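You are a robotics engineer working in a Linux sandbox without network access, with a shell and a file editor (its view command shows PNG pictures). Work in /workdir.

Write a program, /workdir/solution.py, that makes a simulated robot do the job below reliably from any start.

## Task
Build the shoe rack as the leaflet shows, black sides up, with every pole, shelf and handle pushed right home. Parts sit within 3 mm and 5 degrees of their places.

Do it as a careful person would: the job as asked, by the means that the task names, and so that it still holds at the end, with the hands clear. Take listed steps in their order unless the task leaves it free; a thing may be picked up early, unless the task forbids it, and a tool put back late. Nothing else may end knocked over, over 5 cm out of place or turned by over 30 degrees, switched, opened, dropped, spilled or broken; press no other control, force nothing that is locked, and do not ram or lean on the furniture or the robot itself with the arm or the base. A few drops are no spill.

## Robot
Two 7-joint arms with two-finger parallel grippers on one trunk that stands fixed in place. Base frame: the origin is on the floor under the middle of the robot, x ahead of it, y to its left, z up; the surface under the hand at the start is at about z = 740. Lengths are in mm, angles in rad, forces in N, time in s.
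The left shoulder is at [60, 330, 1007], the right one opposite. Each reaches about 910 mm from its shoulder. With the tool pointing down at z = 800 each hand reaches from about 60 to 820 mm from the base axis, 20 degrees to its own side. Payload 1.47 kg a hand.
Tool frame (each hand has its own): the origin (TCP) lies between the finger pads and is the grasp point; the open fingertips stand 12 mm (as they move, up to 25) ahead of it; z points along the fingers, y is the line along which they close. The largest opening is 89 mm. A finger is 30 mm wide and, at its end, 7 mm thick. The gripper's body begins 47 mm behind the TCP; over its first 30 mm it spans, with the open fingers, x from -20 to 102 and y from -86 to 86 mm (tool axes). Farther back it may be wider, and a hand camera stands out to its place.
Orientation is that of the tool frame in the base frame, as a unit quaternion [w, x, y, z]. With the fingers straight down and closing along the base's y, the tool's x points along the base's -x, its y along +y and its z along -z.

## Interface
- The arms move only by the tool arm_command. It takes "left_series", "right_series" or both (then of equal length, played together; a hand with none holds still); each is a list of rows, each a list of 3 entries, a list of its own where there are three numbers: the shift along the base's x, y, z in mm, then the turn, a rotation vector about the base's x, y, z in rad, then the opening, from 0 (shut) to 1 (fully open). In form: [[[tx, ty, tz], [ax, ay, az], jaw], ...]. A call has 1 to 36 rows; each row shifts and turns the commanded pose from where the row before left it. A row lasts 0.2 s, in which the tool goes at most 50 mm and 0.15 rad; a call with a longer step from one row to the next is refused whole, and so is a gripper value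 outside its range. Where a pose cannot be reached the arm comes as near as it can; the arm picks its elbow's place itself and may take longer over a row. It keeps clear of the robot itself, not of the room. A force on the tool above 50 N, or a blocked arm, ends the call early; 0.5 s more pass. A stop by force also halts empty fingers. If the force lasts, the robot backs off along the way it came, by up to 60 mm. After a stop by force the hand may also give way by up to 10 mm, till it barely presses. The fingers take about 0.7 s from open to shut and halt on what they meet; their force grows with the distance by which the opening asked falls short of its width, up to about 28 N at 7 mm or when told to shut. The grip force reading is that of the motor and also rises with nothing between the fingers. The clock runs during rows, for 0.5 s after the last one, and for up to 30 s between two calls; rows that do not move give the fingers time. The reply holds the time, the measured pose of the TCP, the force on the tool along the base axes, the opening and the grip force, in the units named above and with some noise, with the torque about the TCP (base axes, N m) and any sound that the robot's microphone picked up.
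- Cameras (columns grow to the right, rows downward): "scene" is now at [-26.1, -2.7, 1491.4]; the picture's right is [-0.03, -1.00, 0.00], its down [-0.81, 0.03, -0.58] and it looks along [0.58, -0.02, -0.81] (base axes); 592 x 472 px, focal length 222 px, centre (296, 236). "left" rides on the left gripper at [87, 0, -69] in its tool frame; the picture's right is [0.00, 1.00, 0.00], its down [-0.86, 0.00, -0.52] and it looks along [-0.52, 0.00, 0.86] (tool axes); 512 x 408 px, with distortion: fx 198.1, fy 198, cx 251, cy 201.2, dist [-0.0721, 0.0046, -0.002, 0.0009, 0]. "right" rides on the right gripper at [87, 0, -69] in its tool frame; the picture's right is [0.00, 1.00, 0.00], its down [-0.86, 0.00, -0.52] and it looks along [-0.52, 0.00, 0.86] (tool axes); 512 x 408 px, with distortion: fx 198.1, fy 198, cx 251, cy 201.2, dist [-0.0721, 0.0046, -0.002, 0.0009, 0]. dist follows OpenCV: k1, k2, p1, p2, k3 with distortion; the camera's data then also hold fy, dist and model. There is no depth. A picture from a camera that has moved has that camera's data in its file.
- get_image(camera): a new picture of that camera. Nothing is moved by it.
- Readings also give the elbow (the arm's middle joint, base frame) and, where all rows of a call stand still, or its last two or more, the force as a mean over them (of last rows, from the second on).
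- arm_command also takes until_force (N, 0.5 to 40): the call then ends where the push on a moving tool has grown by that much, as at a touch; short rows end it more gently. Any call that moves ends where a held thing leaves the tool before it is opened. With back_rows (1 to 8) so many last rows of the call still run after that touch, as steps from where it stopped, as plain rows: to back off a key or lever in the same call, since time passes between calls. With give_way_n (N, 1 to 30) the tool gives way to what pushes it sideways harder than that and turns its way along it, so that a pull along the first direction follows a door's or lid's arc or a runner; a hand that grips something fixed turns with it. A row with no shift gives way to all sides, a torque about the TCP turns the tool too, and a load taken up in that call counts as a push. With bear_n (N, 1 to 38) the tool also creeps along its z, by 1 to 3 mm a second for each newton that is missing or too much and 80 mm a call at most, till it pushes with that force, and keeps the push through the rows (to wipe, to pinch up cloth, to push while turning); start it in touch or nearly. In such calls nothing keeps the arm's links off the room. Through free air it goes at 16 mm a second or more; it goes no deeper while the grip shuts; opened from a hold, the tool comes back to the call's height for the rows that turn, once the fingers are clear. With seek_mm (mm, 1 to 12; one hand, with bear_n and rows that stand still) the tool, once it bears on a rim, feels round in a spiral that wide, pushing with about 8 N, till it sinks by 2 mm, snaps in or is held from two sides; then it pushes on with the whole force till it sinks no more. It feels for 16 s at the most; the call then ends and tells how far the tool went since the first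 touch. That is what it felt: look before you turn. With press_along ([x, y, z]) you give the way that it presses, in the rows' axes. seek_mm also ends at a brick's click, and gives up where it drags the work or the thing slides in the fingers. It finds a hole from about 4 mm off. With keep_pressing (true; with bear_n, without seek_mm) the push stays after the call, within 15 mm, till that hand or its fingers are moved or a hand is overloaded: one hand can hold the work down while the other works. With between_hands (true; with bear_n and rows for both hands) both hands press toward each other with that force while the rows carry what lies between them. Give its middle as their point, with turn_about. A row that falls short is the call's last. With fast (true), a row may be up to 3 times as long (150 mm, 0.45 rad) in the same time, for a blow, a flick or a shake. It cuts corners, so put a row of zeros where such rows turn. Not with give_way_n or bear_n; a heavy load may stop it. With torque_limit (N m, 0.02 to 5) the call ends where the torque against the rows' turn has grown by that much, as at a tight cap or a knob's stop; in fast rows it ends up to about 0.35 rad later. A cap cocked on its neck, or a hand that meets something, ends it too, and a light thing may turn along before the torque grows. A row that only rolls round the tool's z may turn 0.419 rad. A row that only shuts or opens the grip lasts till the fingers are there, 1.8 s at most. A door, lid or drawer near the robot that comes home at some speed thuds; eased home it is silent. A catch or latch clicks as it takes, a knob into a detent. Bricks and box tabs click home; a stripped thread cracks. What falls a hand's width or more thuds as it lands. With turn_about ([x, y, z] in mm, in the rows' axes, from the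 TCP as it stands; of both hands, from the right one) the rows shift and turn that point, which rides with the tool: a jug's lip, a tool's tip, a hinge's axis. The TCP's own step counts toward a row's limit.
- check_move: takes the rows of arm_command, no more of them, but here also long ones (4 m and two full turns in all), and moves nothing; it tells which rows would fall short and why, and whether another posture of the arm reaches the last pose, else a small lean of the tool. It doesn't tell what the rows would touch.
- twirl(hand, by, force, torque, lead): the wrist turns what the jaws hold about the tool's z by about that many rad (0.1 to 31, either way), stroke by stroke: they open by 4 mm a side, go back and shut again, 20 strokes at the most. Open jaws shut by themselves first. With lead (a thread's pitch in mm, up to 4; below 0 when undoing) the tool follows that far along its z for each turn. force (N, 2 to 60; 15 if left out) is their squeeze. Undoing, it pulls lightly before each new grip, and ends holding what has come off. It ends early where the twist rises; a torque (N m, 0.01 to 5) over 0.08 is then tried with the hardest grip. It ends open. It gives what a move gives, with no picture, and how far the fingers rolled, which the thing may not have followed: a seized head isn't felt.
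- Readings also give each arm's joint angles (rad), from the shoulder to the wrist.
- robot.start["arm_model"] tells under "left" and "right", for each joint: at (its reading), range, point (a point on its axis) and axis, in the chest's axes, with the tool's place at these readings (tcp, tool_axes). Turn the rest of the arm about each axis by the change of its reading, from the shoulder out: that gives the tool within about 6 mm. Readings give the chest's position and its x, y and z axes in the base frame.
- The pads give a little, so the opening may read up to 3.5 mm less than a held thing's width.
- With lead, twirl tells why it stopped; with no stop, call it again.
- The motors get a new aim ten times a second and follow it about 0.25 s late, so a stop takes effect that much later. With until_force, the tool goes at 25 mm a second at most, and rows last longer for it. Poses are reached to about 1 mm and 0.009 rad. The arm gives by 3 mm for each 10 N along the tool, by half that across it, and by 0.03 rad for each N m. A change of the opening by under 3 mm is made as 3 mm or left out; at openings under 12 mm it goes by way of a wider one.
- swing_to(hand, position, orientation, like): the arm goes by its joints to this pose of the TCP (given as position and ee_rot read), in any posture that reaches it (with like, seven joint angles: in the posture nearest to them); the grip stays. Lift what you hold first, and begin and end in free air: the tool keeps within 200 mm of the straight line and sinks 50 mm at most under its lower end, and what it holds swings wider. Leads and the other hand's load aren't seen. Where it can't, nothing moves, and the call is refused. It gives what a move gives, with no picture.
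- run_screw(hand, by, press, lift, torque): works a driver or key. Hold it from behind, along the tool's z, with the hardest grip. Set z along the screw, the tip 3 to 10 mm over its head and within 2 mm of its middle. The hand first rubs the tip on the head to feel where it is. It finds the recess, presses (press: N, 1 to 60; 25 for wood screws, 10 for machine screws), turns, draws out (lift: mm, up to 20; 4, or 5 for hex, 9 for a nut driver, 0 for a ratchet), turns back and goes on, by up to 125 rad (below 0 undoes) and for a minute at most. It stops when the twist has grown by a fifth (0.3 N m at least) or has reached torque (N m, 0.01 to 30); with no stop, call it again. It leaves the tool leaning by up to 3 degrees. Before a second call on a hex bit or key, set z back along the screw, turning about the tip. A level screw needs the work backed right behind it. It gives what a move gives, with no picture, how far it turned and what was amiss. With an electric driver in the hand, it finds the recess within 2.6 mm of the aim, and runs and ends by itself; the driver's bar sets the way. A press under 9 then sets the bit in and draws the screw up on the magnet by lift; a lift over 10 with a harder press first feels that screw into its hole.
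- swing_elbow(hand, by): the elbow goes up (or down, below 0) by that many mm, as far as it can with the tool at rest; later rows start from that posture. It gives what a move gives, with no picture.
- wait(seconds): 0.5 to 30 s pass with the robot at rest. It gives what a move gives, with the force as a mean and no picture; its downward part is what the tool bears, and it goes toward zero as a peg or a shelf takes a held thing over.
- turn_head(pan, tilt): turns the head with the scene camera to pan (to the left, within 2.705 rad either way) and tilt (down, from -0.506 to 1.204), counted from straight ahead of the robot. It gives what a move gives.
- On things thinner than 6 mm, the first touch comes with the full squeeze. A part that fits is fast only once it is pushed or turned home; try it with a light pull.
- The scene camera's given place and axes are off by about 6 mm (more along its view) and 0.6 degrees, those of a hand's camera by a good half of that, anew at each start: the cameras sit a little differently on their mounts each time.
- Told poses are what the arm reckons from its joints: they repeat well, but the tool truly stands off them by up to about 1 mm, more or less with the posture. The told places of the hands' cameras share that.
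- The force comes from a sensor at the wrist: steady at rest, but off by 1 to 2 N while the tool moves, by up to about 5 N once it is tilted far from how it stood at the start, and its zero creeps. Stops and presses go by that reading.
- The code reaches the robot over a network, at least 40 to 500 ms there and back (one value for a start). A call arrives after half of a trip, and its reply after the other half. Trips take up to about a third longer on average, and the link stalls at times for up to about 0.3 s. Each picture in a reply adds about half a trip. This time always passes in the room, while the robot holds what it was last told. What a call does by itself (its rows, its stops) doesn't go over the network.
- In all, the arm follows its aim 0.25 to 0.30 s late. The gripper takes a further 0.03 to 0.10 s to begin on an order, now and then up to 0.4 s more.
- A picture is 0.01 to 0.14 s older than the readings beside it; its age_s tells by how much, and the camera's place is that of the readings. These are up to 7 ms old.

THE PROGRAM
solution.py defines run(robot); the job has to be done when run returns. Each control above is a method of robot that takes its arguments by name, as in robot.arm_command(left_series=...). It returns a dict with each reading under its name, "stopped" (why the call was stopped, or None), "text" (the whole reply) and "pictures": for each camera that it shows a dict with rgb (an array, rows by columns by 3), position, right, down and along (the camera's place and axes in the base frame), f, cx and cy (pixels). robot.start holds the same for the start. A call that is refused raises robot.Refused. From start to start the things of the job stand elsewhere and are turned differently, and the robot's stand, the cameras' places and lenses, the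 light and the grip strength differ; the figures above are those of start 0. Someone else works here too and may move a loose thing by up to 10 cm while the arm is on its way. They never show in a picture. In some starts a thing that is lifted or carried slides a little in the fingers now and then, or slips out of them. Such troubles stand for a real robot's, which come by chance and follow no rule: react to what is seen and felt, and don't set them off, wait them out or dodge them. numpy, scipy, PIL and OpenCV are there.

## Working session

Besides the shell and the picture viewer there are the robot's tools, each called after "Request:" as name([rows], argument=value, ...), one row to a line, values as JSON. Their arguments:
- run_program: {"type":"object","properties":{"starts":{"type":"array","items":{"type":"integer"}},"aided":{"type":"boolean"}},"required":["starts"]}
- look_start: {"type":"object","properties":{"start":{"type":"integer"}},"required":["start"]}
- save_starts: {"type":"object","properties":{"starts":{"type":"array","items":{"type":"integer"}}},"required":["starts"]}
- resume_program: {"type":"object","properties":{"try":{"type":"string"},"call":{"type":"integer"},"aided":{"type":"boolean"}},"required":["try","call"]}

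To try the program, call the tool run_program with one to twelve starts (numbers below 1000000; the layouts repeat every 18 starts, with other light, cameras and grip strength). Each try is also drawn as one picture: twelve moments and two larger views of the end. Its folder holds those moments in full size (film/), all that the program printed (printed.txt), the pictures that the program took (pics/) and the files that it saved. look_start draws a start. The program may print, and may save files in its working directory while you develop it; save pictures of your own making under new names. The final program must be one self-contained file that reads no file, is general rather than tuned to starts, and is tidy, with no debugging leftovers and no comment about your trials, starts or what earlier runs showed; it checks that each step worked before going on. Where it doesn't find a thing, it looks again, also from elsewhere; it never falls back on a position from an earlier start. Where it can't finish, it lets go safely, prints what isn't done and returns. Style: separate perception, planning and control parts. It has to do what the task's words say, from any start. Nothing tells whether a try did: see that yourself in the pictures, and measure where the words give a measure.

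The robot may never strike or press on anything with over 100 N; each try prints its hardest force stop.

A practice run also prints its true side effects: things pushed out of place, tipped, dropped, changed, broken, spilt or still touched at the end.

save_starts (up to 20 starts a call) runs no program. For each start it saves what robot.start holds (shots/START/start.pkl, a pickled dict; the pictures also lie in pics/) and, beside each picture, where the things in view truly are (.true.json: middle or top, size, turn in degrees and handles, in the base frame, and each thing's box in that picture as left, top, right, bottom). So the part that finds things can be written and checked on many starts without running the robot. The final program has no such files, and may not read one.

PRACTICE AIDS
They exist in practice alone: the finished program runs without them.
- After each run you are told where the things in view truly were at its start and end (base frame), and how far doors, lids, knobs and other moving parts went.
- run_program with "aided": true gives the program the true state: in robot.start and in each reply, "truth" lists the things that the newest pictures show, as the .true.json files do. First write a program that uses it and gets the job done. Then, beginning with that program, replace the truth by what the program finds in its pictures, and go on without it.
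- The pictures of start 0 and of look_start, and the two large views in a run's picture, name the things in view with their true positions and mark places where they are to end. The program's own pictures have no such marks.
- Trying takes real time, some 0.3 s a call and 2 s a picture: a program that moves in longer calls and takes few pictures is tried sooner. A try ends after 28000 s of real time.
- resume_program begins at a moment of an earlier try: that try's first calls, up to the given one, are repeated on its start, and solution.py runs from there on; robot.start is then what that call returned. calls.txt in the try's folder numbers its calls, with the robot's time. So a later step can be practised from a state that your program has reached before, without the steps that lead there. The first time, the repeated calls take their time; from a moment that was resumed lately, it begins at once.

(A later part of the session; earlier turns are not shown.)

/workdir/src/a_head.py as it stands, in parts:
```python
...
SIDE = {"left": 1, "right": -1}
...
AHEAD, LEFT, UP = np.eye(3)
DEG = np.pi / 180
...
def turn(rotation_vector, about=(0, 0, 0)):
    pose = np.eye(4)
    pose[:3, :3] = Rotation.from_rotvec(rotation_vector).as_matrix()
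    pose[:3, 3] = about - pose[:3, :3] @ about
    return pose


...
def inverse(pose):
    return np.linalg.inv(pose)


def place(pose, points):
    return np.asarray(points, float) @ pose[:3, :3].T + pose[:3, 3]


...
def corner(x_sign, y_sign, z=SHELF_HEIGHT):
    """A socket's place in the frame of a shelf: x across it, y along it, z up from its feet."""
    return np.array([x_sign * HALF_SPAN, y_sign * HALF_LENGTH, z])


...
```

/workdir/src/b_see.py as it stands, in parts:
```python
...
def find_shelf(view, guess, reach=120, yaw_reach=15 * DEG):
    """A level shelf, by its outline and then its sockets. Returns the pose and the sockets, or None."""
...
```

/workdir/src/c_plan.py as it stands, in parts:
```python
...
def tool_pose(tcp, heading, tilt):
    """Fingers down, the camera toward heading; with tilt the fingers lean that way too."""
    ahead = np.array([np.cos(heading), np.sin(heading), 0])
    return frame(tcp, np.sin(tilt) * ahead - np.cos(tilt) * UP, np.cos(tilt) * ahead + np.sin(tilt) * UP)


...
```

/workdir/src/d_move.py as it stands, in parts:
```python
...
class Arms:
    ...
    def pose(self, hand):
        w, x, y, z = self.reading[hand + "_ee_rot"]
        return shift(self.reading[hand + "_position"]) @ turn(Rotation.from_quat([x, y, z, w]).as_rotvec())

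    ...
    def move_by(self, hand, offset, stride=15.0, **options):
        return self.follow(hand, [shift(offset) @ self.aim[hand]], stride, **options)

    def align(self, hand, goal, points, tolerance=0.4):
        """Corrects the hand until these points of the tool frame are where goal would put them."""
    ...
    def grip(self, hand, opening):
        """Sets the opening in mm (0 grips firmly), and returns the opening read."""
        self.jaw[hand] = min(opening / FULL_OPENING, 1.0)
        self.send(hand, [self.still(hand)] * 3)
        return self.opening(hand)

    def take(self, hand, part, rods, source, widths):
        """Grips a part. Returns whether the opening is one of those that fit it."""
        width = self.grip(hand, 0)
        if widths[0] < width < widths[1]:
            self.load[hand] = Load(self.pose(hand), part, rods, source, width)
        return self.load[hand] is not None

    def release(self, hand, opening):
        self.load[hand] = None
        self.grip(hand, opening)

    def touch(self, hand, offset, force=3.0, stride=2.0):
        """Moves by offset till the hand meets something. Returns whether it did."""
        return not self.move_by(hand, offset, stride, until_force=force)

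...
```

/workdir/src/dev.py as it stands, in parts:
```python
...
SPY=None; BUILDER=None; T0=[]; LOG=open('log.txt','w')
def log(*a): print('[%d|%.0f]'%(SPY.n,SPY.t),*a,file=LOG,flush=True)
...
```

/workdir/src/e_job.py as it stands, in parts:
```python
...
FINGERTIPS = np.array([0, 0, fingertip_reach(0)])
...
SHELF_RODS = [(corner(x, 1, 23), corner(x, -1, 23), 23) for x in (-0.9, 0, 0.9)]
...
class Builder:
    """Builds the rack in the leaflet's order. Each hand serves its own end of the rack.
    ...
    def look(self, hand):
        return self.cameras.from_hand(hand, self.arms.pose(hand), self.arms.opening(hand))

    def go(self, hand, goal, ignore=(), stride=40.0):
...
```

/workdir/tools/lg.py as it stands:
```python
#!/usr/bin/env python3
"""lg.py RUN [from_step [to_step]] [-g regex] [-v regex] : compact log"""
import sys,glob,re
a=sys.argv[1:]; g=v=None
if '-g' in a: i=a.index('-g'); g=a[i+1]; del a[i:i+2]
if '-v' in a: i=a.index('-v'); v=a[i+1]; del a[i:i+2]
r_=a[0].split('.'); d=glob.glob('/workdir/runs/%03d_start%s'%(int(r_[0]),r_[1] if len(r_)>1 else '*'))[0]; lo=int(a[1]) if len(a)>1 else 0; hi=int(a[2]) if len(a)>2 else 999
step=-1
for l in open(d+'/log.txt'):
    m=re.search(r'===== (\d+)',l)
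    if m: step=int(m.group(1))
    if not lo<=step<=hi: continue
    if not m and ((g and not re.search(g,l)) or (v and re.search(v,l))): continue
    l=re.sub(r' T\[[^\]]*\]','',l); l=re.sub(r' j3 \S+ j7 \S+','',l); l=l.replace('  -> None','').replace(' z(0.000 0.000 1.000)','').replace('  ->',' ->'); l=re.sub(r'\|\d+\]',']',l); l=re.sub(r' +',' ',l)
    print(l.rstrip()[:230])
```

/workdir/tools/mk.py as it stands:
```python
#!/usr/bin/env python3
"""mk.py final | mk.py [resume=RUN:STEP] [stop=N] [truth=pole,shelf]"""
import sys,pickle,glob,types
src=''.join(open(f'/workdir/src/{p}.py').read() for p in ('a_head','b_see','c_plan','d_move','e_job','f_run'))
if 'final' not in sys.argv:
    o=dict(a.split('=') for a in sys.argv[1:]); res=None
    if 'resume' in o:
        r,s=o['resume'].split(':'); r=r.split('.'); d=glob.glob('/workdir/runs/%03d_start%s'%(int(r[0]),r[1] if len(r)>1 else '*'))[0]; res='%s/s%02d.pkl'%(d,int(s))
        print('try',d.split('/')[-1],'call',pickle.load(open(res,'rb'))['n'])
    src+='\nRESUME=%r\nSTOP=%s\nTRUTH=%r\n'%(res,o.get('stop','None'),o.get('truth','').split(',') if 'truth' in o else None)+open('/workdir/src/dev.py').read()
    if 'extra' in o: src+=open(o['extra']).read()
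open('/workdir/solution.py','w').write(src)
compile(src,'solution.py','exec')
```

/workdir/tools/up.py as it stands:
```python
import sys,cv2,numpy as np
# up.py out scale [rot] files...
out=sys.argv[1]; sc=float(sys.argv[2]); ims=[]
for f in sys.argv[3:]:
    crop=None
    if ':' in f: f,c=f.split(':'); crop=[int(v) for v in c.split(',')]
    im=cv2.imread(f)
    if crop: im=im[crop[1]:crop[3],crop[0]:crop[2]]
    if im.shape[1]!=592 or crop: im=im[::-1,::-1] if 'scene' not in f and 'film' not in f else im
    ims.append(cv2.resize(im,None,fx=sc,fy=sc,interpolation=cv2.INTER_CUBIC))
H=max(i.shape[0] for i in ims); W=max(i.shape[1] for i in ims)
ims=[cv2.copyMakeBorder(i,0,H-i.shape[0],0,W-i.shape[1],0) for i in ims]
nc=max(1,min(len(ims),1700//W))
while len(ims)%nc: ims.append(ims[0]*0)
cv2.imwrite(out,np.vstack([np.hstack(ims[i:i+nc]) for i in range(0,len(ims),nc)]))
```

```bash
cd /workdir; for s in 3 13; do tools/lg.py 38.$s -g 'ST |TRIAL|tips|EXC|>>' -v 'XXX' | grep -v ===== | cut -c1-190; echo; done
```

```text
[29] TRIAL 7 0 17
[32] >> right hand out of reach, approached as far as the arm can: row 1
[34] >> right hand out of reach, approached as far as the arm can: row 1
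[39] tips [ 0.7 -201.7 23.6]
[41] tips [ 0.8 -201.4 23.6]
[42] tips [ 0.7 -202. 23.7]
[43] ST [([504.0, -454.0, 763.0], 0, [740.0, 786.0])] tcp [ 299.7 -451.5 787.5] o 13.0 ff 24.9 [-0.1, -0.2, 0.0] [-0.02, 0.21, -0.01]
[45] ST [([504.0, -454.0, 803.0], 0, [780.0, 826.0])] tcp [ 298.8 -450.8 827.4] o 13.0 ff 25.1 [0.0, -0.1, -1.2] [0.03, 0.22, 0.01]
[48] ST [([504.0, -454.0, 804.0], 0, [779.0, 828.0])] tcp [ 299.3 -451.2 827.2] o 13.0 ff 25.2 [0.1, -0.2, -0.9] [0.03, 0.24, 0.02]
[51] ST [([504.0, -454.0, 804.0], 0, [779.0, 828.0])] tcp [ 298.9 -450.7 827.3] o 13.0 ff 24.9 [0.1, -0.1, -0.9] [0.01, 0.23, 0.02]
[54] ST [([503.0, -454.0, 804.0], 0, [779.0, 828.0])] tcp [ 298.8 -451. 827.4] o 13.0 ff 24.6 [0.1, -0.1, -1.1] [0.03, 0.23, 0.02]
[57] ST [([503.0, -454.0, 803.0], 0, [779.0, 827.0])] tcp [ 298.9 -451.3 827.5] o 13.0 ff 24.8 [-0.4, 0.0, -1.1] [-0.01, 0.16, 0.01]
[60] TRIAL 7 3 17
[67] tips [ 0.3 -202.1 23.7]
[71] tips [ -0.3 -205.8 23.6]
[72] tips [ -0.4 -206.1 23.8]
[73] ST [([500.0, -455.0, 763.0], 0, [740.0, 787.0])] tcp [ 295.2 -450.8 787.6] o 13.0 ff 24.4 [-0.3, 0.7, 1.3] [-0.2, 0.21, 0.0]
[75] ST [([500.0, -455.0, 806.0], 0, [781.0, 830.0])] tcp [ 295.3 -450.9 827.6] o 13.0 ff 25.3 [-0.4, -0.6, -1.0] [0.12, 0.19, 0.06]
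[78] ST [([500.0, -455.0, 804.0], 0, [780.0, 829.0])] tcp [ 295.4 -450.6 827.9] o 13.0 ff 25.5 [-0.1, 0.0, -0.9] [0.01, 0.19, 0.03]
[81] ST [([500.0, -455.0, 804.0], 0, [780.0, 828.0])] tcp [ 295.2 -450.9 827.5] o 13.0 ff 24.7 [0.0, -0.2, -0.8] [0.04, 0.22, 0.03]
[84] ST [([500.0, -455.0, 803.0], 0, [780.0, 827.0])] tcp [ 295.4 -451.1 827.2] o 13.0 ff 25.1 [-0.1, -0.2, -1.0] [0.04, 0.22, 0.04]
[87] ST [([500.0, -455.0, 803.0], 0, [780.0, 827.0])] tcp [ 295.7 -451. 827.8] o 13.0 ff 25.0 [-0.1, 0.0, -1.1] [0.01, 0.21, 0.03]
[90] TRIAL 0 3 17
[96] tips [ 0. -202. 26.3]
[100] tips [ 0.5 -204.9 26.1]
[101] tips [ 0.5 -205. 26.1]
[102] ST [([499.0, -455.0, 763.0], 0, [740.0, 786.0])] tcp [ 296.2 -452.7 790.1] o 11.9 ff 24.2 [-0.3, 0.2, 0.2] [-0.2, -0.18, 0.12]
[104] ST [([497.0, -455.0, 795.0], 2, [764.0, 826.0])] tcp [ 295. -452.3 830.1] o 11.9 ff 25.1 [-0.1, -0.1, -1.0] [0.02, 0.2, 0.02]
[107] ST [([497.0, -455.0, 792.0], 3, [758.0, 826.0])] tcp [ 295.3 -452.3 830.1] o 11.9 ff 25.7 [-0.2, 0.2, -1.0] [-0.02, 0.18, 0.04]
[110] ST [([497.0, -455.0, 787.0], 4, [747.0, 826.0])] tcp [ 295.5 -452.4 830. ] o 12.2 ff 24.7 [0.0, 0.0, -0.6] [0.0, 0.21, 0.03]
[113] ST [([496.0, -455.0, 783.0], 5, [740.0, 826.0])] tcp [ 295.6 -452.4 830.2] o 12.2 ff 24.5 [-0.1, -0.1, -0.4] [0.05, 0.0, -0.01]
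[116] ST [([496.0, -455.0, 783.0], 5, [740.0, 825.0])] tcp [ 295.6 -452.6 830.9] o 12.2 ff 25.0 [0.1, 0.0, -0.3] [0.08, -0.07, 0.03]
[119] TRIAL 0 0 14
[125] tips [ -0. -202.4 26.2]
[127] tips [ 0.2 -202.6 26.1]
[128] tips [ 0.2 -202.5 26.1]
[129] ST [([498.0, -457.0, 763.0], 0, [740.0, 786.0])] tcp [ 295.7 -451.8 790.1] o 11.9 ff 24.6 [-0.8, 0.0, 1.9] [-0.12, 0.02, -0.01]
[131] ST [([497.0, -456.0, 796.0], 2, [766.0, 826.0])] tcp [ 294.8 -451.2 830.2] o 11.9 ff 24.8 [0.0, 0.0, -1.6] [-0.01, 0.21, 0.01]
[134] ST [([497.0, -456.0, 794.0], 3, [761.0, 826.0])] tcp [ 294.9 -451.2 830.2] o 11.9 ff 25.3 [0.0, 0.0, -0.6] [0.01, 0.2, 0.03]
[137] ST [([496.0, -456.0, 789.0], 4, [752.0, 826.0])] tcp [ 295.1 -451.2 830. ] o 12.2 ff 25.2 [-0.1, -0.1, -0.6] [0.03, 0.18, 0.03]
[140] ST [([496.0, -456.0, 783.0], 5, [740.0, 826.0])] tcp [ 294.6 -451.4 829.9] o 12.2 ff 24.8 [0.0, -0.1, -0.6] [0.05, 0.06, -0.01]
[143] ST [([496.0, -457.0, 782.0], 5, [740.0, 825.0])] tcp [ 295.4 -451.4 829.9] o 12.2 ff 25.0 [0.2, -0.1, -0.2] [0.05, 0.05, -0.01]
[146] TRIAL -5 3 17
[152] tips [ -0.2 -202.7 28.2]
[156] tips [ -0.3 -205.8 28. ]
[157] tips [ -0.2 -205.6 28. ]
[158] ST [([496.0, -457.0, 763.0], 0, [740.0, 786.0])] tcp [ 295.1 -451.5 791.9] o 12.2 ff 25.4 [-0.4, 0.6, 1.7] [0.23, -0.12, 0.12]
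[160] ST [([494.0, -456.0, 783.0], 6, [740.0, 827.0])] tcp [ 294.5 -451.2 832.4] o 11.9 ff 25.1 [0.1, 0.3, -0.5] [-0.01, 0.08, 0.01]
[163] ST [([494.0, -456.0, 783.0], 5, [740.0, 826.0])] tcp [ 294.1 -451.5 832.4] o 11.9 ff 25.2 [-0.2, -0.6, -0.1] [0.08, -0.14, -0.01]
[166] ST [([493.0, -456.0, 782.0], 5, [740.0, 825.0])] tcp [ 294.3 -451.5 832. ] o 11.9 ff 24.4 [0.3, 0.1, -0.2] [-0.01, -0.06, 0.03]
[167] >> stopped in row 3 (right hand): the held thing left the tool; the commanded pose is now the measured one
[167] EXC Mishap('the part slipped out of the right hand')
[167] TRIAL -5 3 17
[175] tips [ 0.2 -202.8 28.1]
[179] tips [ 0.7 -206.8 28. ]
[180] tips [ 0.7 -206.6 28.1]
[181] ST [([476.0, -453.0, 763.0], 0, [740.0, 786.0])] tcp [ 275. -448.8 792. ] o 12.2 ff 24.7 [-0.2, 0.2, 0.3] [-0.08, -0.23, 0.0]
[183] ST [([474.0, -453.0, 783.0], 5, [740.0, 826.0])] tcp [ 275. -448.6 831.9] o 11.9 ff 25.1 [0.5, -0.4, -0.7] [0.04, 0.17, 0.07]
[186] ST [([474.0, -453.0, 783.0], 5, [740.0, 826.0])] tcp [ 275.6 -448.6 832.2] o 11.9 ff 25.1 [0.2, 0.0, -0.2] [0.02, -0.05, -0.01]
[189] ST [([474.0, -453.0, 782.0], 5, [740.0, 825.0])] tcp [ 275. -448.3 831.7] o 11.9 ff 25.1 [-0.1, 0.1, 0.1] [-0.01, -0.04, 0.01]
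[192] ST [([474.0, -453.0, 781.0], 5, [740.0, 822.0])] tcp [ 275. -448.5 831.7] o 11.9 ff 25.3 [0.4, -0.2, 0.1] [0.1, -0.06, 0.02]
[193] >> stopped in row 3 (right hand): the held thing left the tool; the commanded pose is now the measured one
[193] EXC Mishap('the part slipped out of the right hand')

[30] TRIAL 7 0 17
[34] >> right hand out of reach, approached as far as the arm can: row 1
[42] tips [ -0.2 -202.3 23.4]
[44] tips [ -0.1 -202.2 23.4]
[45] tips [ -0. -202.3 23.5]
[46] ST [([454.0, -497.0, 763.0], 0, [740.0, 786.0])] tcp [ 248.7 -494.9 787.3] o 12.7 ff 22.5 [0.1, 0.6, 0.1] [-0.1, 0.14, 0.02]
[48] ST [([454.0, -497.0, 804.0], 0, [780.0, 829.0])] tcp [ 248.6 -494.9 828.1] o 12.7 ff 23.4 [-0.1, 0.1, -1.0] [-0.02, 0.23, -0.01]
[50] >> stopped in row 2 (right hand): the held thing left the tool; the commanded pose is now the measured one
[50] EXC Mishap('the part slipped out of the right hand')
[50] TRIAL 7 0 17
[60] tips [ 0.6 -202.7 23.5]
[62] tips [ 0.6 -202.5 23.6]
[63] tips [ 0.5 -202.6 23.7]
[64] ST [([456.0, -498.0, 763.0], 0, [740.0, 786.0])] tcp [ 251.2 -496.3 787.5] o 12.7 ff 22.9 [0.2, 0.2, 0.4] [-0.18, 0.14, -0.05]
[66] ST [([456.0, -498.0, 805.0], 1, [780.0, 830.0])] tcp [ 250.3 -496.5 827.3] o 12.7 ff 23.0 [-0.2, 0.0, -0.7] [0.0, 0.22, -0.01]
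[69] ST [([455.0, -497.0, 805.0], 0, [780.0, 829.0])] tcp [ 250.4 -495.7 827.4] o 12.7 ff 22.5 [-0.3, 0.3, -0.8] [-0.03, 0.2, 0.0]
[72] ST [([456.0, -498.0, 805.0], 0, [780.0, 830.0])] tcp [ 250.9 -495.9 827.4] o 12.7 ff 23.0 [0.0, 0.3, -0.8] [-0.03, 0.26, 0.0]
[75] ST [([456.0, -497.0, 805.0], 1, [779.0, 830.0])] tcp [ 250.7 -495.9 827.5] o 12.7 ff 22.8 [0.0, 0.0, -0.7] [0.0, 0.25, 0.0]
[78] ST [([456.0, -498.0, 804.0], 0, [779.0, 828.0])] tcp [ 251. -496.2 827.3] o 12.7 ff 22.0 [-0.2, 0.1, -0.6] [0.0, 0.22, 0.0]
[81] TRIAL 7 3 17
[88] tips [ -0. -202.1 23.8]
[92] tips [ 0.2 -205.3 23.4]
[93] tips [ 0.4 -205.1 23.7]
[94] ST [([453.0, -499.0, 763.0], 0, [740.0, 786.0])] tcp [ 247.9 -497.4 787.5] o 12.7 ff 22.8 [0.2, -0.3, 1.1] [-0.15, 0.13, -0.01]
[96] ST [([453.0, -498.0, 803.0], 0, [780.0, 826.0])] tcp [ 247.8 -497.2 827.4] o 12.7 ff 23.0 [-0.2, 0.0, -0.7] [0.01, 0.23, 0.0]
[99] ST [([453.0, -498.0, 803.0], 0, [780.0, 826.0])] tcp [ 247.8 -497.1 827.4] o 12.7 ff 22.5 [-0.3, 0.1, -0.4] [-0.01, 0.19, -0.01]
[102] ST [([452.0, -498.0, 803.0], 0, [780.0, 826.0])] tcp [ 247.4 -496.7 827.3] o 12.7 ff 22.6 [-0.2, 0.1, -0.6] [0.0, 0.21, 0.0]
[105] ST [([452.0, -498.0, 802.0], 0, [779.0, 826.0])] tcp [ 247.1 -496.6 827.3] o 12.7 ff 22.2 [-0.1, 0.2, -0.5] [-0.02, 0.24, 0.0]
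[108] ST [([453.0, -498.0, 802.0], 0, [778.0, 826.0])] tcp [ 247.6 -496.5 827.9] o 12.7 ff 22.6 [-0.1, 0.1, -0.6] [0.0, 0.23, 0.01]
[111] TRIAL 0 3 17
[121] tips [ -0.1 -202.6 26. ]
[125] tips [ -0.3 -205.3 26.1]
[126] tips [ -0.3 -205.3 26.1]
[127] ST [([451.0, -498.0, 763.0], 0, [740.0, 786.0])] tcp [ 248.3 -496.6 790.1] o 12.1 ff 23.0 [-0.1, -0.1, 1.4] [0.23, 0.06, -0.04]
[129] ST [([450.0, -498.0, 796.0], 2, [766.0, 826.0])] tcp [ 248. -496.9 830.4] o 12.1 ff 22.8 [-0.2, 0.0, -1.1] [0.02, 0.2, 0.0]
[132] ST [([450.0, -498.0, 794.0], 2, [763.0, 826.0])] tcp [ 247.6 -496.5 830.3] o 12.1 ff 23.4 [-0.4, 0.4, -0.9] [-0.05, 0.17, -0.01]
[135] ST [([449.0, -497.0, 791.0], 3, [755.0, 827.0])] tcp [ 247.8 -496.2 830.3] o 12.4 ff 23.2 [0.1, 0.2, -0.8] [-0.02, 0.25, 0.01]
[138] ST [([449.0, -498.0, 786.0], 5, [745.0, 826.0])] tcp [ 247.7 -497. 829.8] o 12.4 ff 22.4 [0.2, 0.2, -0.7] [-0.03, 0.27, 0.0]
[141] ST [([449.0, -498.0, 783.0], 6, [740.0, 826.0])] tcp [ 247.4 -496.1 830.5] o 12.4 ff 22.7 [-0.1, 0.0, -0.2] [0.05, 0.05, 0.02]
[144] TRIAL 0 0 14
[154] tips [ 0.1 -203.4 26.3]
[156] tips [ 0.1 -203.2 26.2]
[157] tips [ 0.2 -203.2 26.3]
[158] ST [([450.0, -499.0, 763.0], 0, [740.0, 786.0])] tcp [ 247.5 -497.4 790.3] o 12.1 ff 23.0 [0.1, 0.4, 0.5] [-0.03, -0.12, 0.08]
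[160] ST [([449.0, -499.0, 796.0], 2, [766.0, 826.0])] tcp [ 246.8 -496.6 830.2] o 12.1 ff 22.6 [0.4, 0.4, -0.8] [-0.04, 0.31, 0.0]
[163] ST [([449.0, -499.0, 794.0], 3, [761.0, 826.0])] tcp [ 247.4 -497.5 830. ] o 12.1 ff 23.7 [0.2, 0.1, -0.5] [0.0, 0.27, 0.0]
[166] ST [([449.0, -499.0, 790.0], 4, [753.0, 826.0])] tcp [ 247. -497.3 830.4] o 12.4 ff 22.8 [0.3, 0.4, -0.8] [-0.04, 0.27, 0.0]
[169] ST [([448.0, -499.0, 783.0], 5, [741.0, 826.0])] tcp [ 247. -497.2 829.8] o 12.4 ff 22.8 [0.3, 0.2, -0.6] [-0.01, 0.28, 0.01]
[172] ST [([449.0, -498.0, 783.0], 6, [740.0, 827.0])] tcp [ 247.4 -496.5 830.7] o 12.4 ff 23.5 [0.0, 0.2, -0.4] [0.0, 0.05, -0.04]
[175] TRIAL -5 3 17
[182] tips [ 0.5 -203.3 28.1]
[186] tips [ 0.8 -205.9 28. ]
[187] tips [ 0.4 -206.8 28. ]
[188] ST [([446.0, -499.0, 763.0], 0, [740.0, 786.0])] tcp [ 245.5 -497.6 791.9] o 12.4 ff 22.6 [-0.2, 0.7, 0.3] [-0.17, -0.2, 0.04]
[190] ST [([445.0, -498.0, 783.0], 6, [740.0, 827.0])] tcp [ 246. -497. 832.5] o 12.1 ff 22.9 [0.0, 0.3, -0.9] [-0.05, 0.17, 0.01]
[193] ST [([445.0, -498.0, 783.0], 5, [740.0, 826.0])] tcp [ 245.8 -497.1 831.7] o 12.1 ff 22.7 [-0.7, 0.8, 0.4] [-0.17, -0.18, -0.03]
[196] ST [([445.0, -499.0, 783.0], 5, [740.0, 826.0])] tcp [ 246.1 -497.2 832.2] o 12.1 ff 22.7 [-0.3, 0.1, 0.1] [0.03, -0.13, -0.06]
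[199] ST [([445.0, -499.0, 782.0], 5, [740.0, 823.0])] tcp [ 245.7 -497.5 832.1] o 12.1 ff 23.3 [0.3, 0.3, 0.1] [0.01, -0.07, -0.04]
[200] >> stopped in row 3 (right hand): the held thing left the tool; the commanded pose is now the measured one
[200] EXC Mishap('the part slipped out of the right hand')
[200] TRIAL -5 3 17
[209] tips [ -0.1 -203. 28.2]
[213] tips [ 0.3 -206.6 28.2]
[214] tips [ 0.4 -206.4 28.3]
[215] ST [([438.0, -505.0, 763.0], 0, [740.0, 786.0])] tcp [ 236.9 -507.2 792.2] o 12.4 ff 23.1 [0.2, 0.0, 0.7] [-0.06, 0.02, -0.05]
[217] ST [([435.0, -505.0, 783.0], 6, [740.0, 827.0])] tcp [ 235.8 -506.4 832.3] o 12.1 ff 23.1 [0.0, 0.4, -0.6] [-0.05, 0.16, 0.01]
[220] ST [([436.0, -505.0, 783.0], 5, [740.0, 826.0])] tcp [ 236.9 -506.1 832.2] o 12.1 ff 22.3 [0.4, 0.8, -0.2] [-0.14, -0.05, -0.01]
[223] ST [([436.0, -505.0, 783.0], 5, [740.0, 825.0])] tcp [ 236.6 -506.8 832.1] o 12.1 ff 23.2 [0.0, 0.4, 0.4] [0.01, -0.1, -0.01]
[226] ST [([436.0, -505.0, 782.0], 5, [740.0, 823.0])] tcp [ 236.7 -506.4 831.7] o 12.1 ff 22.7 [0.3, 0.2, -0.1] [0.07, -0.13, -0.01]
[227] >> stopped in row 3 (right hand): the held thing left the tool; the commanded pose is now the measured one
[227] EXC Mishap('the part slipped out of the right hand')
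```

```bash
cd /workdir; tools/lg.py 36.13 9 9 -v 'raise_elbow|route' | cut -c1-220 | head -60; tools/lg.py 38.3 | sed -n '/TRIAL/,/tips/p' | head -24
```

```text
[231] ===== 9 shelf 2
[231] best_stance -> (0.281, 0.349)
[232] travel right at <359.9 -346.4 1158.2 y-6.86 z(0.178 0.014 -0.984)> F[0.4 0.5 0.4] o23.9 sw2
[233] travel right at <421.4 -226.0 1136.5 y15.98 z(0.331 0.096 -0.939)> F[0.2 0.6 0.6] o23.9 sw-6
[234] grip -> 60.100 right at <421.4 -226.0 1136.6 y15.99 z(0.332 0.096 -0.938)> F[0.2 0.8 0.6] o60.1 sw-6
[234] best_stance -> (-0.384, 0.349)
[235] travel left at <442.1 175.5 1135.9 y-22.16 z(0.315 -0.124 -0.941)> F[-1.2 0.6 0.3] o23.9 sw-7
[236] grip -> 60.100 left at <442.3 175.5 1135.6 y-22.18 z(0.314 -0.122 -0.942)> F[-1.1 0.9 0.3] o60.1 sw-7
[237] view 237 left
[237] truth sh[514, -29, 763]|-93.0,0 po[626, 168, 849]|-43.0,0 po[423, 179, 850]|-46.0,0 pa[524, 173, 846]|-93.0,0 pa[504, -231, 846]|-93.0,0 po[401, -226, 849]|-136.0,0 po[604, -237, 849]|-139.0,0
[237] find_on_table -> (<512.6 -28.6 740.0 y-2.96>, 0.813)
[237] find_shelf_outline -> (<512.6 -28.3 740.0 y-2.99>, 0.727)
[237] track_rack -> 0.702
[238] travel left at <370.7 293.8 1157.8 y-1.48 z(0.173 -0.030 -0.984)> F[-0.3 0.3 -0.2] o60.1 sw-3
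[239] travel left at <299.2 411.7 1179.7 y18.64 z(-0.004 -0.003 -1.000)> F[ 0.1 0.1 -0.2] o60.1 sw11
[240] travel left at <265.4 428.7 1034.9 y54.60 z(0.037 0.132 -0.991)> F[ 0.1 -0.1 -0.4] o60.1 sw-1
[241] travel left at <231.2 446.2 890.4 y91.28 z(-0.010 0.257 -0.966)> F[ 0.4 -0.9 -0.9] o60.1 sw-17
[242] view 242 left
[242] truth sh[514, -29, 763]|-93.0,0 po[626, 168, 849]|-43.0,0 po[423, 179, 850]|-46.0,0 pa[524, 173, 846]|-93.0,0 pa[504, -231, 846]|-93.0,0 po[401, -226, 849]|-136.0,0 po[604, -237, 849]|-139.0,0
[242] find_on_table -> (<428.0 459.4 740.0 y91.70>, 0.655)
[242] find_shelf_outline -> (<440.7 460.0 740.0 y91.63>, 0.428)
[242] find_sockets -> {(-1, 1):[241.3 352.4 786. ], (1, 1):[235.1 556.3 786. ]}
[242] find_shelf -> (<441.1 460.7 740.0 y91.73>, {(-1, 1):[241.3 352.4 786. ], (1, 1):[235.1 556.3 786. ]})
[243] grip -> 20.800 left at <231.2 446.1 889.9 y91.18 z(-0.011 0.255 -0.967)> F[ 0.4 -1.1 -0.7] o20.8 sw-17
[244] travel left at <233.2 454.1 805.8 y91.70 z(0.119 0.002 -0.993)> F[-0.4 0.4 0.3] o20.8 sw39
[245] >> left hand out of reach, approached as far as the arm can: row 1
[246] >> left hand out of reach, approached as far as the arm can: row 1
[247] view 247 left
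[247] truth sh[514, -29, 763]|-93.0,0 po[626, 168, 849]|-43.0,0 po[423, 179, 850]|-46.0,0 pa[524, 173, 846]|-93.0,0 pa[504, -231, 846]|-93.0,0 po[401, -226, 849]|-136.0,0 po[604, -237, 849]|-139.0,0
[247] find_sockets -> {(1, 1):[235. 556.2 786. ]}
[247] align left at <233.4 454.2 805.8 y91.70 z(0.120 0.003 -0.993)> F[-0.4 0. 0.1] o20.8 sw39
[248] touch -> True left at <235.2 454.3 787.1 y91.70 z(0.120 0.003 -0.993)> F[-0.7 -0.1 0.9] o20.8 sw63
[249] grip -> 16.700 left at <235.2 454.4 787.2 y91.70 z(0.120 0.003 -0.993)> F[-0.6 0.5 0.1] o16.7 sw63
[250] touch -> True left at <235.3 454.2 787.2 y91.62 z(0.120 0.003 -0.993)> F[-0.4 0.2 0. ] o16.7 sw63
[251] grip -> 12.700 left at <235.3 454.3 787.2 y91.63 z(0.118 0.005 -0.993)> F[-0.3 0.3 0.2] o12.7 sw63
[253] travel left at <234.7 453.6 999.7 y91.64 z(0.218 0.007 -0.976)> F[-0.5 0. -1.4] o12.7 sw80
[254] view 254 right
[254] truth sh[514, -29, 763]|-93.0,0 sh[441, 461, 996]|2.0,6 po[626, 168, 849]|-43.0,0 po[423, 179, 850]|-46.0,0 pa[524, 173, 846]|-93.0,0 pa[504, -231, 846]|-93.0,0 po[401, -226, 849]|-136.0,0 po[604, -237, 849]|-139.0
[254] find_on_table -> (<513.2 -42.0 740.0 y-2.89>, 0.835)
[254] find_shelf_outline -> (<513.9 -28.0 740.0 y-2.89>, 0.746)
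[254] track_rack -> 1.334
[255] travel left at <523.3 177.6 998.8 y-2.95 z(-0.004 -0.217 -0.976)> F[-0.1 0.7 -1. ] o12.7 sw36
[256] view 256 right
[256] truth sh[514, -29, 763]|-93.0,0 sh[514, -29, 958]|-93.0,3 po[626, 168, 849]|-43.0,0 po[423, 179, 850]|-46.0,0 pa[524, 173, 846]|-93.0,0 pa[504, -231, 846]|-93.0,0 po[402, -226, 849]|-136.0,0 po[604, -236, 849]|-139
[256] find_sockets -> {(-1, -1):[ 402.5 -227.8 993.6], (1, -1):[ 605.5 -237.2 995.8]}
[256] find_held_shelf -> <514.0 -29.3 950.5 y-2.68 z(-0.011 -0.008 1.000)>
[258] view 258 right
[258] truth sh[514, -29, 763]|-93.0,0 sh[514, -30, 950]|-93.0,2 po[626, 168, 850]|-43.0,0 po[423, 179, 850]|-46.0,0 pa[524, 173, 846]|-93.0,0 pa[504, -231, 846]|-93.0,0 po[401, -226, 849]|-136.0,0 po[604, -237, 849]|-139
[258] find_sockets -> {(-1, -1):[ 402.1 -228.1 966.9], (1, -1):[ 605. -237.7 967.2]}
[258] find_held_shelf -> <513.3 -28.2 930.8 y-2.71 z(-0.004 -0.048 0.999)>
[260] view 260 right
[260] truth sh[514, -29, 763]|-93.0,0 sh[513, -31, 947]|-93.0,0 po[625, 168, 850]|-43.0,0 po[423, 178, 850]|-46.0,0 pa[524, 173, 846]|-93.0,0 pa[504, -231, 846]|-93.0,0 po[401, -226, 849]|-136.0,1 po[604, -237, 849]|-139
[260] find_sockets -> {(-1, -1):[ 401.7 -229. 969.4], (1, -1):[ 604.7 -238.9 969.4]}
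[260] find_held_shelf -> <513.1 -30.1 928.1 y-2.79 z(-0.001 -0.023 1.000)>
[261] align left at <523.1 177.3 978.4 y-3.02 z(-0.015 -0.285 -0.958)> F[-0.5 0.9 -0.9] o13.3 sw38
[262] touch -> True left at <523.5 177.3 974.1 y-3.13 z(-0.016 -0.292 -0.956)> F[-0.7 1.3 0.1] o13.3 sw38
[263] touch -> False left at <524.0 176.5 973.9 y-3.13 z(-0.016 -0.294 -0.956)> F[-0.8 1.3 9.6] o13.3 sw38
[264] view 264 right
[264] truth sh[514, -29, 763]|-93.0,0 sh[514, -32, 944]|-93.0,0 po[626, 166, 849]|-43.0,1 po[423, 177, 849]|-46.0,1 pa[524, 173, 846]|-93.0,1 pa[504, -231, 846]|-93.0,1 po[402, -227, 849]|-136.0,1 po[604, -238, 849]|-139
[264] find_sockets -> {(-1, -1):[ 402.1 -229.4 968.2], (1, -1):[ 605.2 -239.7 968.3]}
[29] TRIAL 7 0 17
[30] grip -> 60.100 right at <300.4 -402.9 1179.6 y-16.55 z(-0.004 -0.001 -1.000)> F[-0.1 0.2 0.1] o60.1 sw-16
[30] route [(284, -432, 890)] gap 83 stretch 455
[31] travel right at <292.4 -417.4 1034.8 y-53.42 z(0.037 -0.130 -0.991)> F[ 0.1 -0.1 0.1] o60.1 sw-33
[32] >> right hand out of reach, approached as far as the arm can: row 1
[32] raise_elbow right at <292.6 -417.2 1034.9 y-53.42 z(0.035 -0.129 -0.991)> F[0. 0. 0.2] o60.1 sw-11
[33] travel right at <284.3 -431.9 889.5 y-90.93 z(-0.011 -0.255 -0.967)> F[-0.2 0.3 0. ] o60.1 sw-23
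[34] >> right hand out of reach, approached as far as the arm can: row 1
[34] raise_elbow right at <285.4 -432.4 889.6 y-90.68 z(-0.010 -0.252 -0.968)> F[-0.1 -0.2 0.2] o60.1 sw-2
[35] view 35 right
[35] find_on_table -> (<491.4 -452.6 740.0 y-90.76>, 0.605)
[35] find_shelf_outline -> (<504.2 -453.0 740.0 y-90.73>, 0.420)
[35] find_sockets -> {(-1, -1):[ 302.9 -349.2 786. ], (1, -1):[ 299.9 -552.3 786. ]}
[35] find_shelf -> (<504.4 -453.7 740.0 y-90.82>, {(-1, -1):[ 302.9 -349.2 786. ], (1, -1):[ 299.9 -552.3 786. ]})
[36] grip -> 21.200 right at <284.3 -432.5 889.5 y-90.68 z(-0.010 -0.252 -0.968)> F[ 0. -0.2 0.2] o21.2 sw-2
[36] route [(297, -451, 806)] gap 41 stretch 192
[37] travel right at <297.0 -450.9 804.6 y-90.97 z(0.114 0.000 -0.993)> F[-0.3 0. 0.1] o21.2 sw8
[38] align right at <297.0 -451.0 806.0 y-90.89 z(0.119 -0.001 -0.993)> F[-0.2 -0.1 0. ] o21.2 sw8
[39] touch -> True right at <299.8 -451.5 787.4 y-90.89 z(0.119 -0.001 -0.993)> F[-0.3 -0.2 0.4] o21.2 sw7
[39] tips [ 0.7 -201.7 23.6]
[60] TRIAL 7 3 17
[61] grip -> 59.800 right at <299.1 -451.5 832.8 y-90.89 z(0.119 -0.001 -0.993)> F[-0.1 -0.1 0. ] o59.8 sw9
[61] route [(302, -430, 890)] gap 32 stretch 206
[62] travel right at <300.5 -430.9 889.9 y-90.86 z(0.002 -0.259 -0.966)> F[ 0.2 -0.1 -0.1] o59.8 sw-4
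```

```bash
cd /workdir; ls runs/038_start3/v00[3-5]*.png; python3 tools/up.py tmp/a.png 2 runs/038_start3/v0035.png runs/038_start3/v0043.png; ls runs/038_start3/film
```

```text
runs/038_start3/v0035.png
runs/038_start3/v0043.png
runs/038_start3/v0045.png
runs/038_start3/v0048.png
runs/038_start3/v0051.png
runs/038_start3/v0054.png
runs/038_start3/v0057.png
00_0s.png
01_13s.png
02_29s.png
03_54s.png
04_70s.png
05_90s.png
06_107s.png
07_126s.png
08_148s.png
09_185s.png
10_218s.png
11_243s.png
```

View /workdir/tmp/a.png

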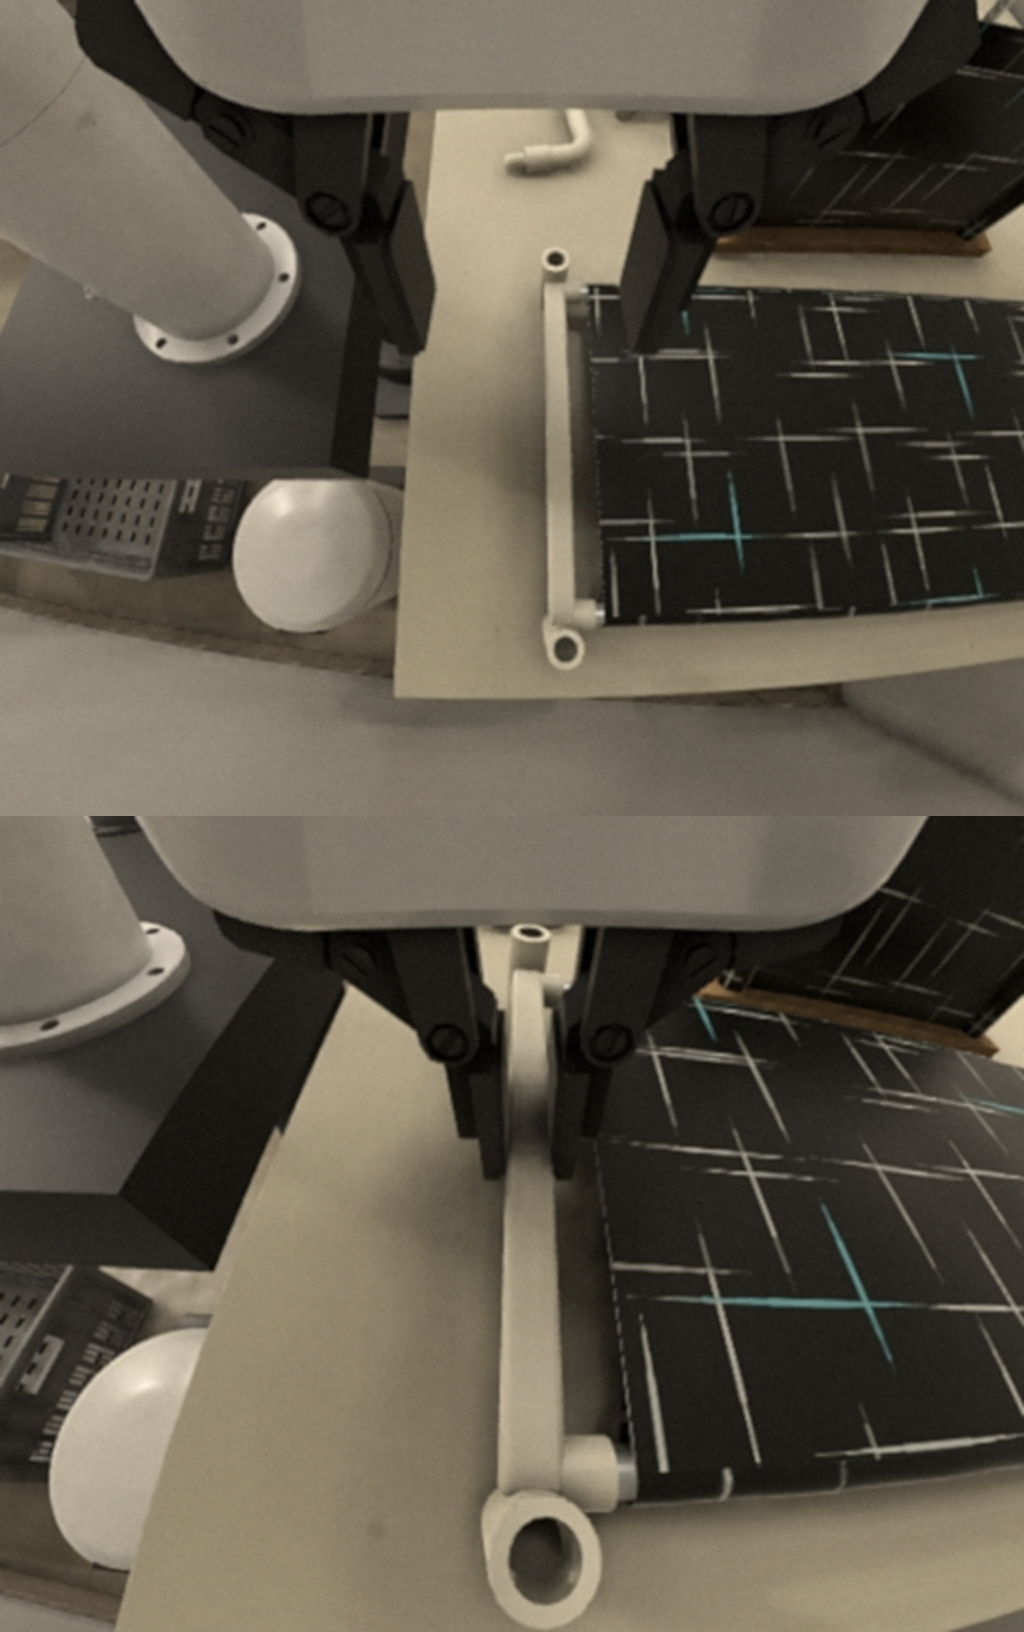

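```bash
cd /workdir; cat > tmp/x_grip.py <<'E'

def shelf_truth(b,hand):
    b.look(hand); c=place(b.arms.pose(hand),(0,0,0))
    ts=[t for t in SPY.truth if t['name'].endswith('shelf') and abs(t['centre'][1]-c[1])<120]
    r=b.arms.reading
    log('ST',[(np.round(np.array(t['centre'])-c),t['tilt'],t['yaw'],np.round(np.array(t['foot_top_z'])-c[2])) for t in ts],'tcp',c,'o',r[hand+'_opening'],'ff',r[hand+'_finger_force'],r[hand+'_contact_force'],r[hand+'_wrist_torque'])
def trial(b,hand,lean,op):
    layout, arms, side, source = b.layout, b.arms, SIDE[hand], ("spare", hand)
    log('TRIAL',lean,op)
    hold = turn(-side * lean*DEG * AHEAD, corner(0, side, 30)) @ tool_pose(corner(0, side, 66), 0, 0)
    arms.grip(hand,60)
    for vantage in (tool_pose(corner(-0.2, side, 150), 0, 15 * DEG), tool_pose(corner(-0.2, 0.5 * side, 330), 0, 15 * DEG),
                        tool_pose(corner(-0.2, side, 150), 0, 15 * DEG)):
        b.go(hand, layout.spare_shelves[hand] @ vantage)
        found = find_shelf(b.look(hand), layout.spare_shelves[hand])
        if found:
            shelf = layout.spare_shelves[hand] = found[0]
            if all((x, side) in found[1] for x in (1, -1)):
                break
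    arms.grip(hand,op)
    b.go(hand, shelf @ hold, [source]); arms.align(hand, shelf @ hold, FINGERTIPS, 0.6)
    arms.touch(hand, 32 * arms.aim[hand][:3, 2], 2.0)
    tips=lambda: place(inverse(shelf) @ arms.pose(hand), FINGERTIPS)
    log('tips',tips())
    arms.take(hand, shelf, SHELF_RODS, source, (10.5, 20)); log('tips',tips()); shelf_truth(b,hand)
    arms.move_by(hand, 40 * UP, 8.0); shelf_truth(b,hand)
    arms.move_by(hand, 200 * UP, 20.0); shelf_truth(b,hand)
    for k in range(4):
        arms.move_by(hand,(80,0,100),20.0); shelf_truth(b,hand)
        arms.move_by(hand,(-80,0,-100),20.0); shelf_truth(b,hand)
    arms.move_by(hand, -190 * UP, 20.0)
    arms.touch(hand,-55*UP,3.0,4.0); arms.release(hand,op); arms.move_by(hand,45*UP)
def steps(self):
    s=[("finding the parts", self.survey, ()),('cal',self.calibrate,('right',)),('rest',self.rest,('right',))]
    return s+[('trial',trial,(self,'right',*a)) for a in [(7,21),(12,22),(16,23),(7,21),(12,22),(20,24)]]
Builder.steps=steps
TRIES=3
E
tools/mk.py extra=tmp/x_grip.py
```

```text
(no output)
```

Request:
run_program(starts=[0,13], aided=true)

```text
start 0: the program ran to its end; ended at 318 s after 242 calls; force stops 0; side effects: none; picture: runs/039_start0/film.png
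truly, at the start (base frame, mm): cloth shelf middle [461.0, -37.0, 763.0], turned -90.0 degrees; cloth shelf middle [470.0, 460.0, 763.0], turned 1.0 degrees; cloth shelf middle [473.0, -503.0, 763.0], turned -1.0 degrees; steel pole middle [667.0, 102.0, 825.0], turned -86.0 degrees; steel pole middle [674.0, 52.0, 825.0], turned -86.0 degrees; steel pole middle [675.0, 5.0, 825.0], turned -86.0 degrees; steel pole middle [679.0, -46.0, 825.0], turned -86.0 degrees; sleeved panel middle [525.0, 258.0, 812.0], turned -88.0 degrees; sleeved panel middle [470.0, -299.0, 812.0], turned -90.0 degrees; steel pole middle [683.0, -96.0, 825.0], turned -86.0 degrees; steel pole middle [689.0, -144.0, 825.0], turned -86.0 degrees; steel pole middle [694.0, -197.0, 825.0], turned -86.0 degrees; steel pole middle [698.0, -245.0, 825.0], turned -86.0 degrees; sleeved panel middle [524.0, 308.0, 812.0], turned -88.0 degrees; sleeved panel middle [470.0, -349.0, 812.0], turned -90.0 degrees; rack handle middle [279.0, 130.0, 748.0], turned -1.0 degrees
truly, at the end (base frame, mm): cloth shelf middle [461.0, -37.0, 763.0], turned -90.0 degrees; cloth shelf middle [470.0, 460.0, 763.0], turned 1.0 degrees; cloth shelf middle [478.0, -509.0, 763.0], turned -2.0 degrees; steel pole middle [667.0, 102.0, 825.0], turned -86.0 degrees; steel pole middle [674.0, 52.0, 825.0], turned -86.0 degrees; steel pole middle [675.0, 5.0, 825.0], turned -86.0 degrees; steel pole middle [679.0, -46.0, 825.0], turned -86.0 degrees; sleeved panel middle [525.0, 258.0, 812.0], turned -88.0 degrees; sleeved panel middle [470.0, -299.0, 812.0], turned -90.0 degrees; steel pole middle [683.0, -96.0, 825.0], turned -86.0 degrees; steel pole middle [689.0, -144.0, 825.0], turned -86.0 degrees; steel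 pole middle [694.0, -197.0, 825.0], turned -86.0 degrees; steel pole middle [698.0, -245.0, 825.0], turned -86.0 degrees; sleeved panel middle [524.0, 308.0, 812.0], turned -88.0 degrees; sleeved panel middle [470.0, -349.0, 812.0], turned -90.0 degrees; rack handle middle [279.0, 130.0, 748.0], turned -1.0 degrees
NOT DONE []
calls 242 clock 317.8 cpu 6

start 13: the program ran to its end; ended at 395 s after 263 calls; force stops 0; side effects: none; picture: runs/039_start13/film.png
truly, at the start (base frame, mm): cloth shelf middle [510.0, -30.0, 763.0], turned -94.0 degrees; cloth shelf middle [441.0, 461.0, 763.0], turned 2.0 degrees; cloth shelf middle [454.0, -497.0, 763.0], turned 0.0 degrees; steel pole middle [676.0, 124.0, 825.0], turned -82.0 degrees; steel pole middle [686.0, 74.0, 825.0], turned -82.0 degrees; steel pole middle [690.0, 27.0, 825.0], turned -82.0 degrees; steel pole middle [696.0, -23.0, 825.0], turned -82.0 degrees; sleeved panel middle [487.0, 245.0, 812.0], turned -99.0 degrees; sleeved panel middle [612.0, -294.0, 812.0], turned -86.0 degrees; steel pole middle [703.0, -73.0, 825.0], turned -82.0 degrees; steel pole middle [712.0, -120.0, 825.0], turned -82.0 degrees; steel pole middle [721.0, -173.0, 825.0], turned -82.0 degrees; steel pole middle [727.0, -221.0, 825.0], turned -82.0 degrees; sleeved panel middle [494.0, 294.0, 812.0], turned -99.0 degrees; sleeved panel middle [615.0, -344.0, 812.0], turned -86.0 degrees; rack handle middle [286.0, 122.0, 748.0], turned -9.0 degrees
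truly, at the end (base frame, mm): cloth shelf middle [510.0, -30.0, 763.0], turned -94.0 degrees; cloth shelf middle [441.0, 461.0, 763.0], turned 2.0 degrees; cloth shelf middle [512.0, -501.0, 763.0], turned 4.0 degrees; steel pole middle [676.0, 124.0, 825.0], turned -82.0 degrees; steel pole middle [686.0, 74.0, 825.0], turned -82.0 degrees; steel pole middle [690.0, 27.0, 825.0], turned -82.0 degrees; steel pole middle [696.0, -23.0, 825.0], turned -82.0 degrees; sleeved panel middle [487.0, 245.0, 812.0], turned -99.0 degrees; sleeved panel middle [612.0, -294.0, 812.0], turned -86.0 degrees; steel pole middle [703.0, -73.0, 825.0], turned -82.0 degrees; steel pole middle [712.0, -120.0, 825.0], turned -82.0 degrees; steel pole middle [721.0, -173.0, 825.0], turned -82.0 degrees; steel pole middle [727.0, -221.0, 825.0], turned -82.0 degrees; sleeved panel middle [494.0, 294.0, 812.0], turned -99.0 degrees; sleeved panel middle [615.0, -344.0, 812.0], turned -86.0 degrees; rack handle middle [286.0, 122.0, 748.0], turned -9.0 degrees
(step 4 call 88) trial: the part slipped out of the right hand
NOT DONE []
calls 263 clock 395.3 cpu 7
```

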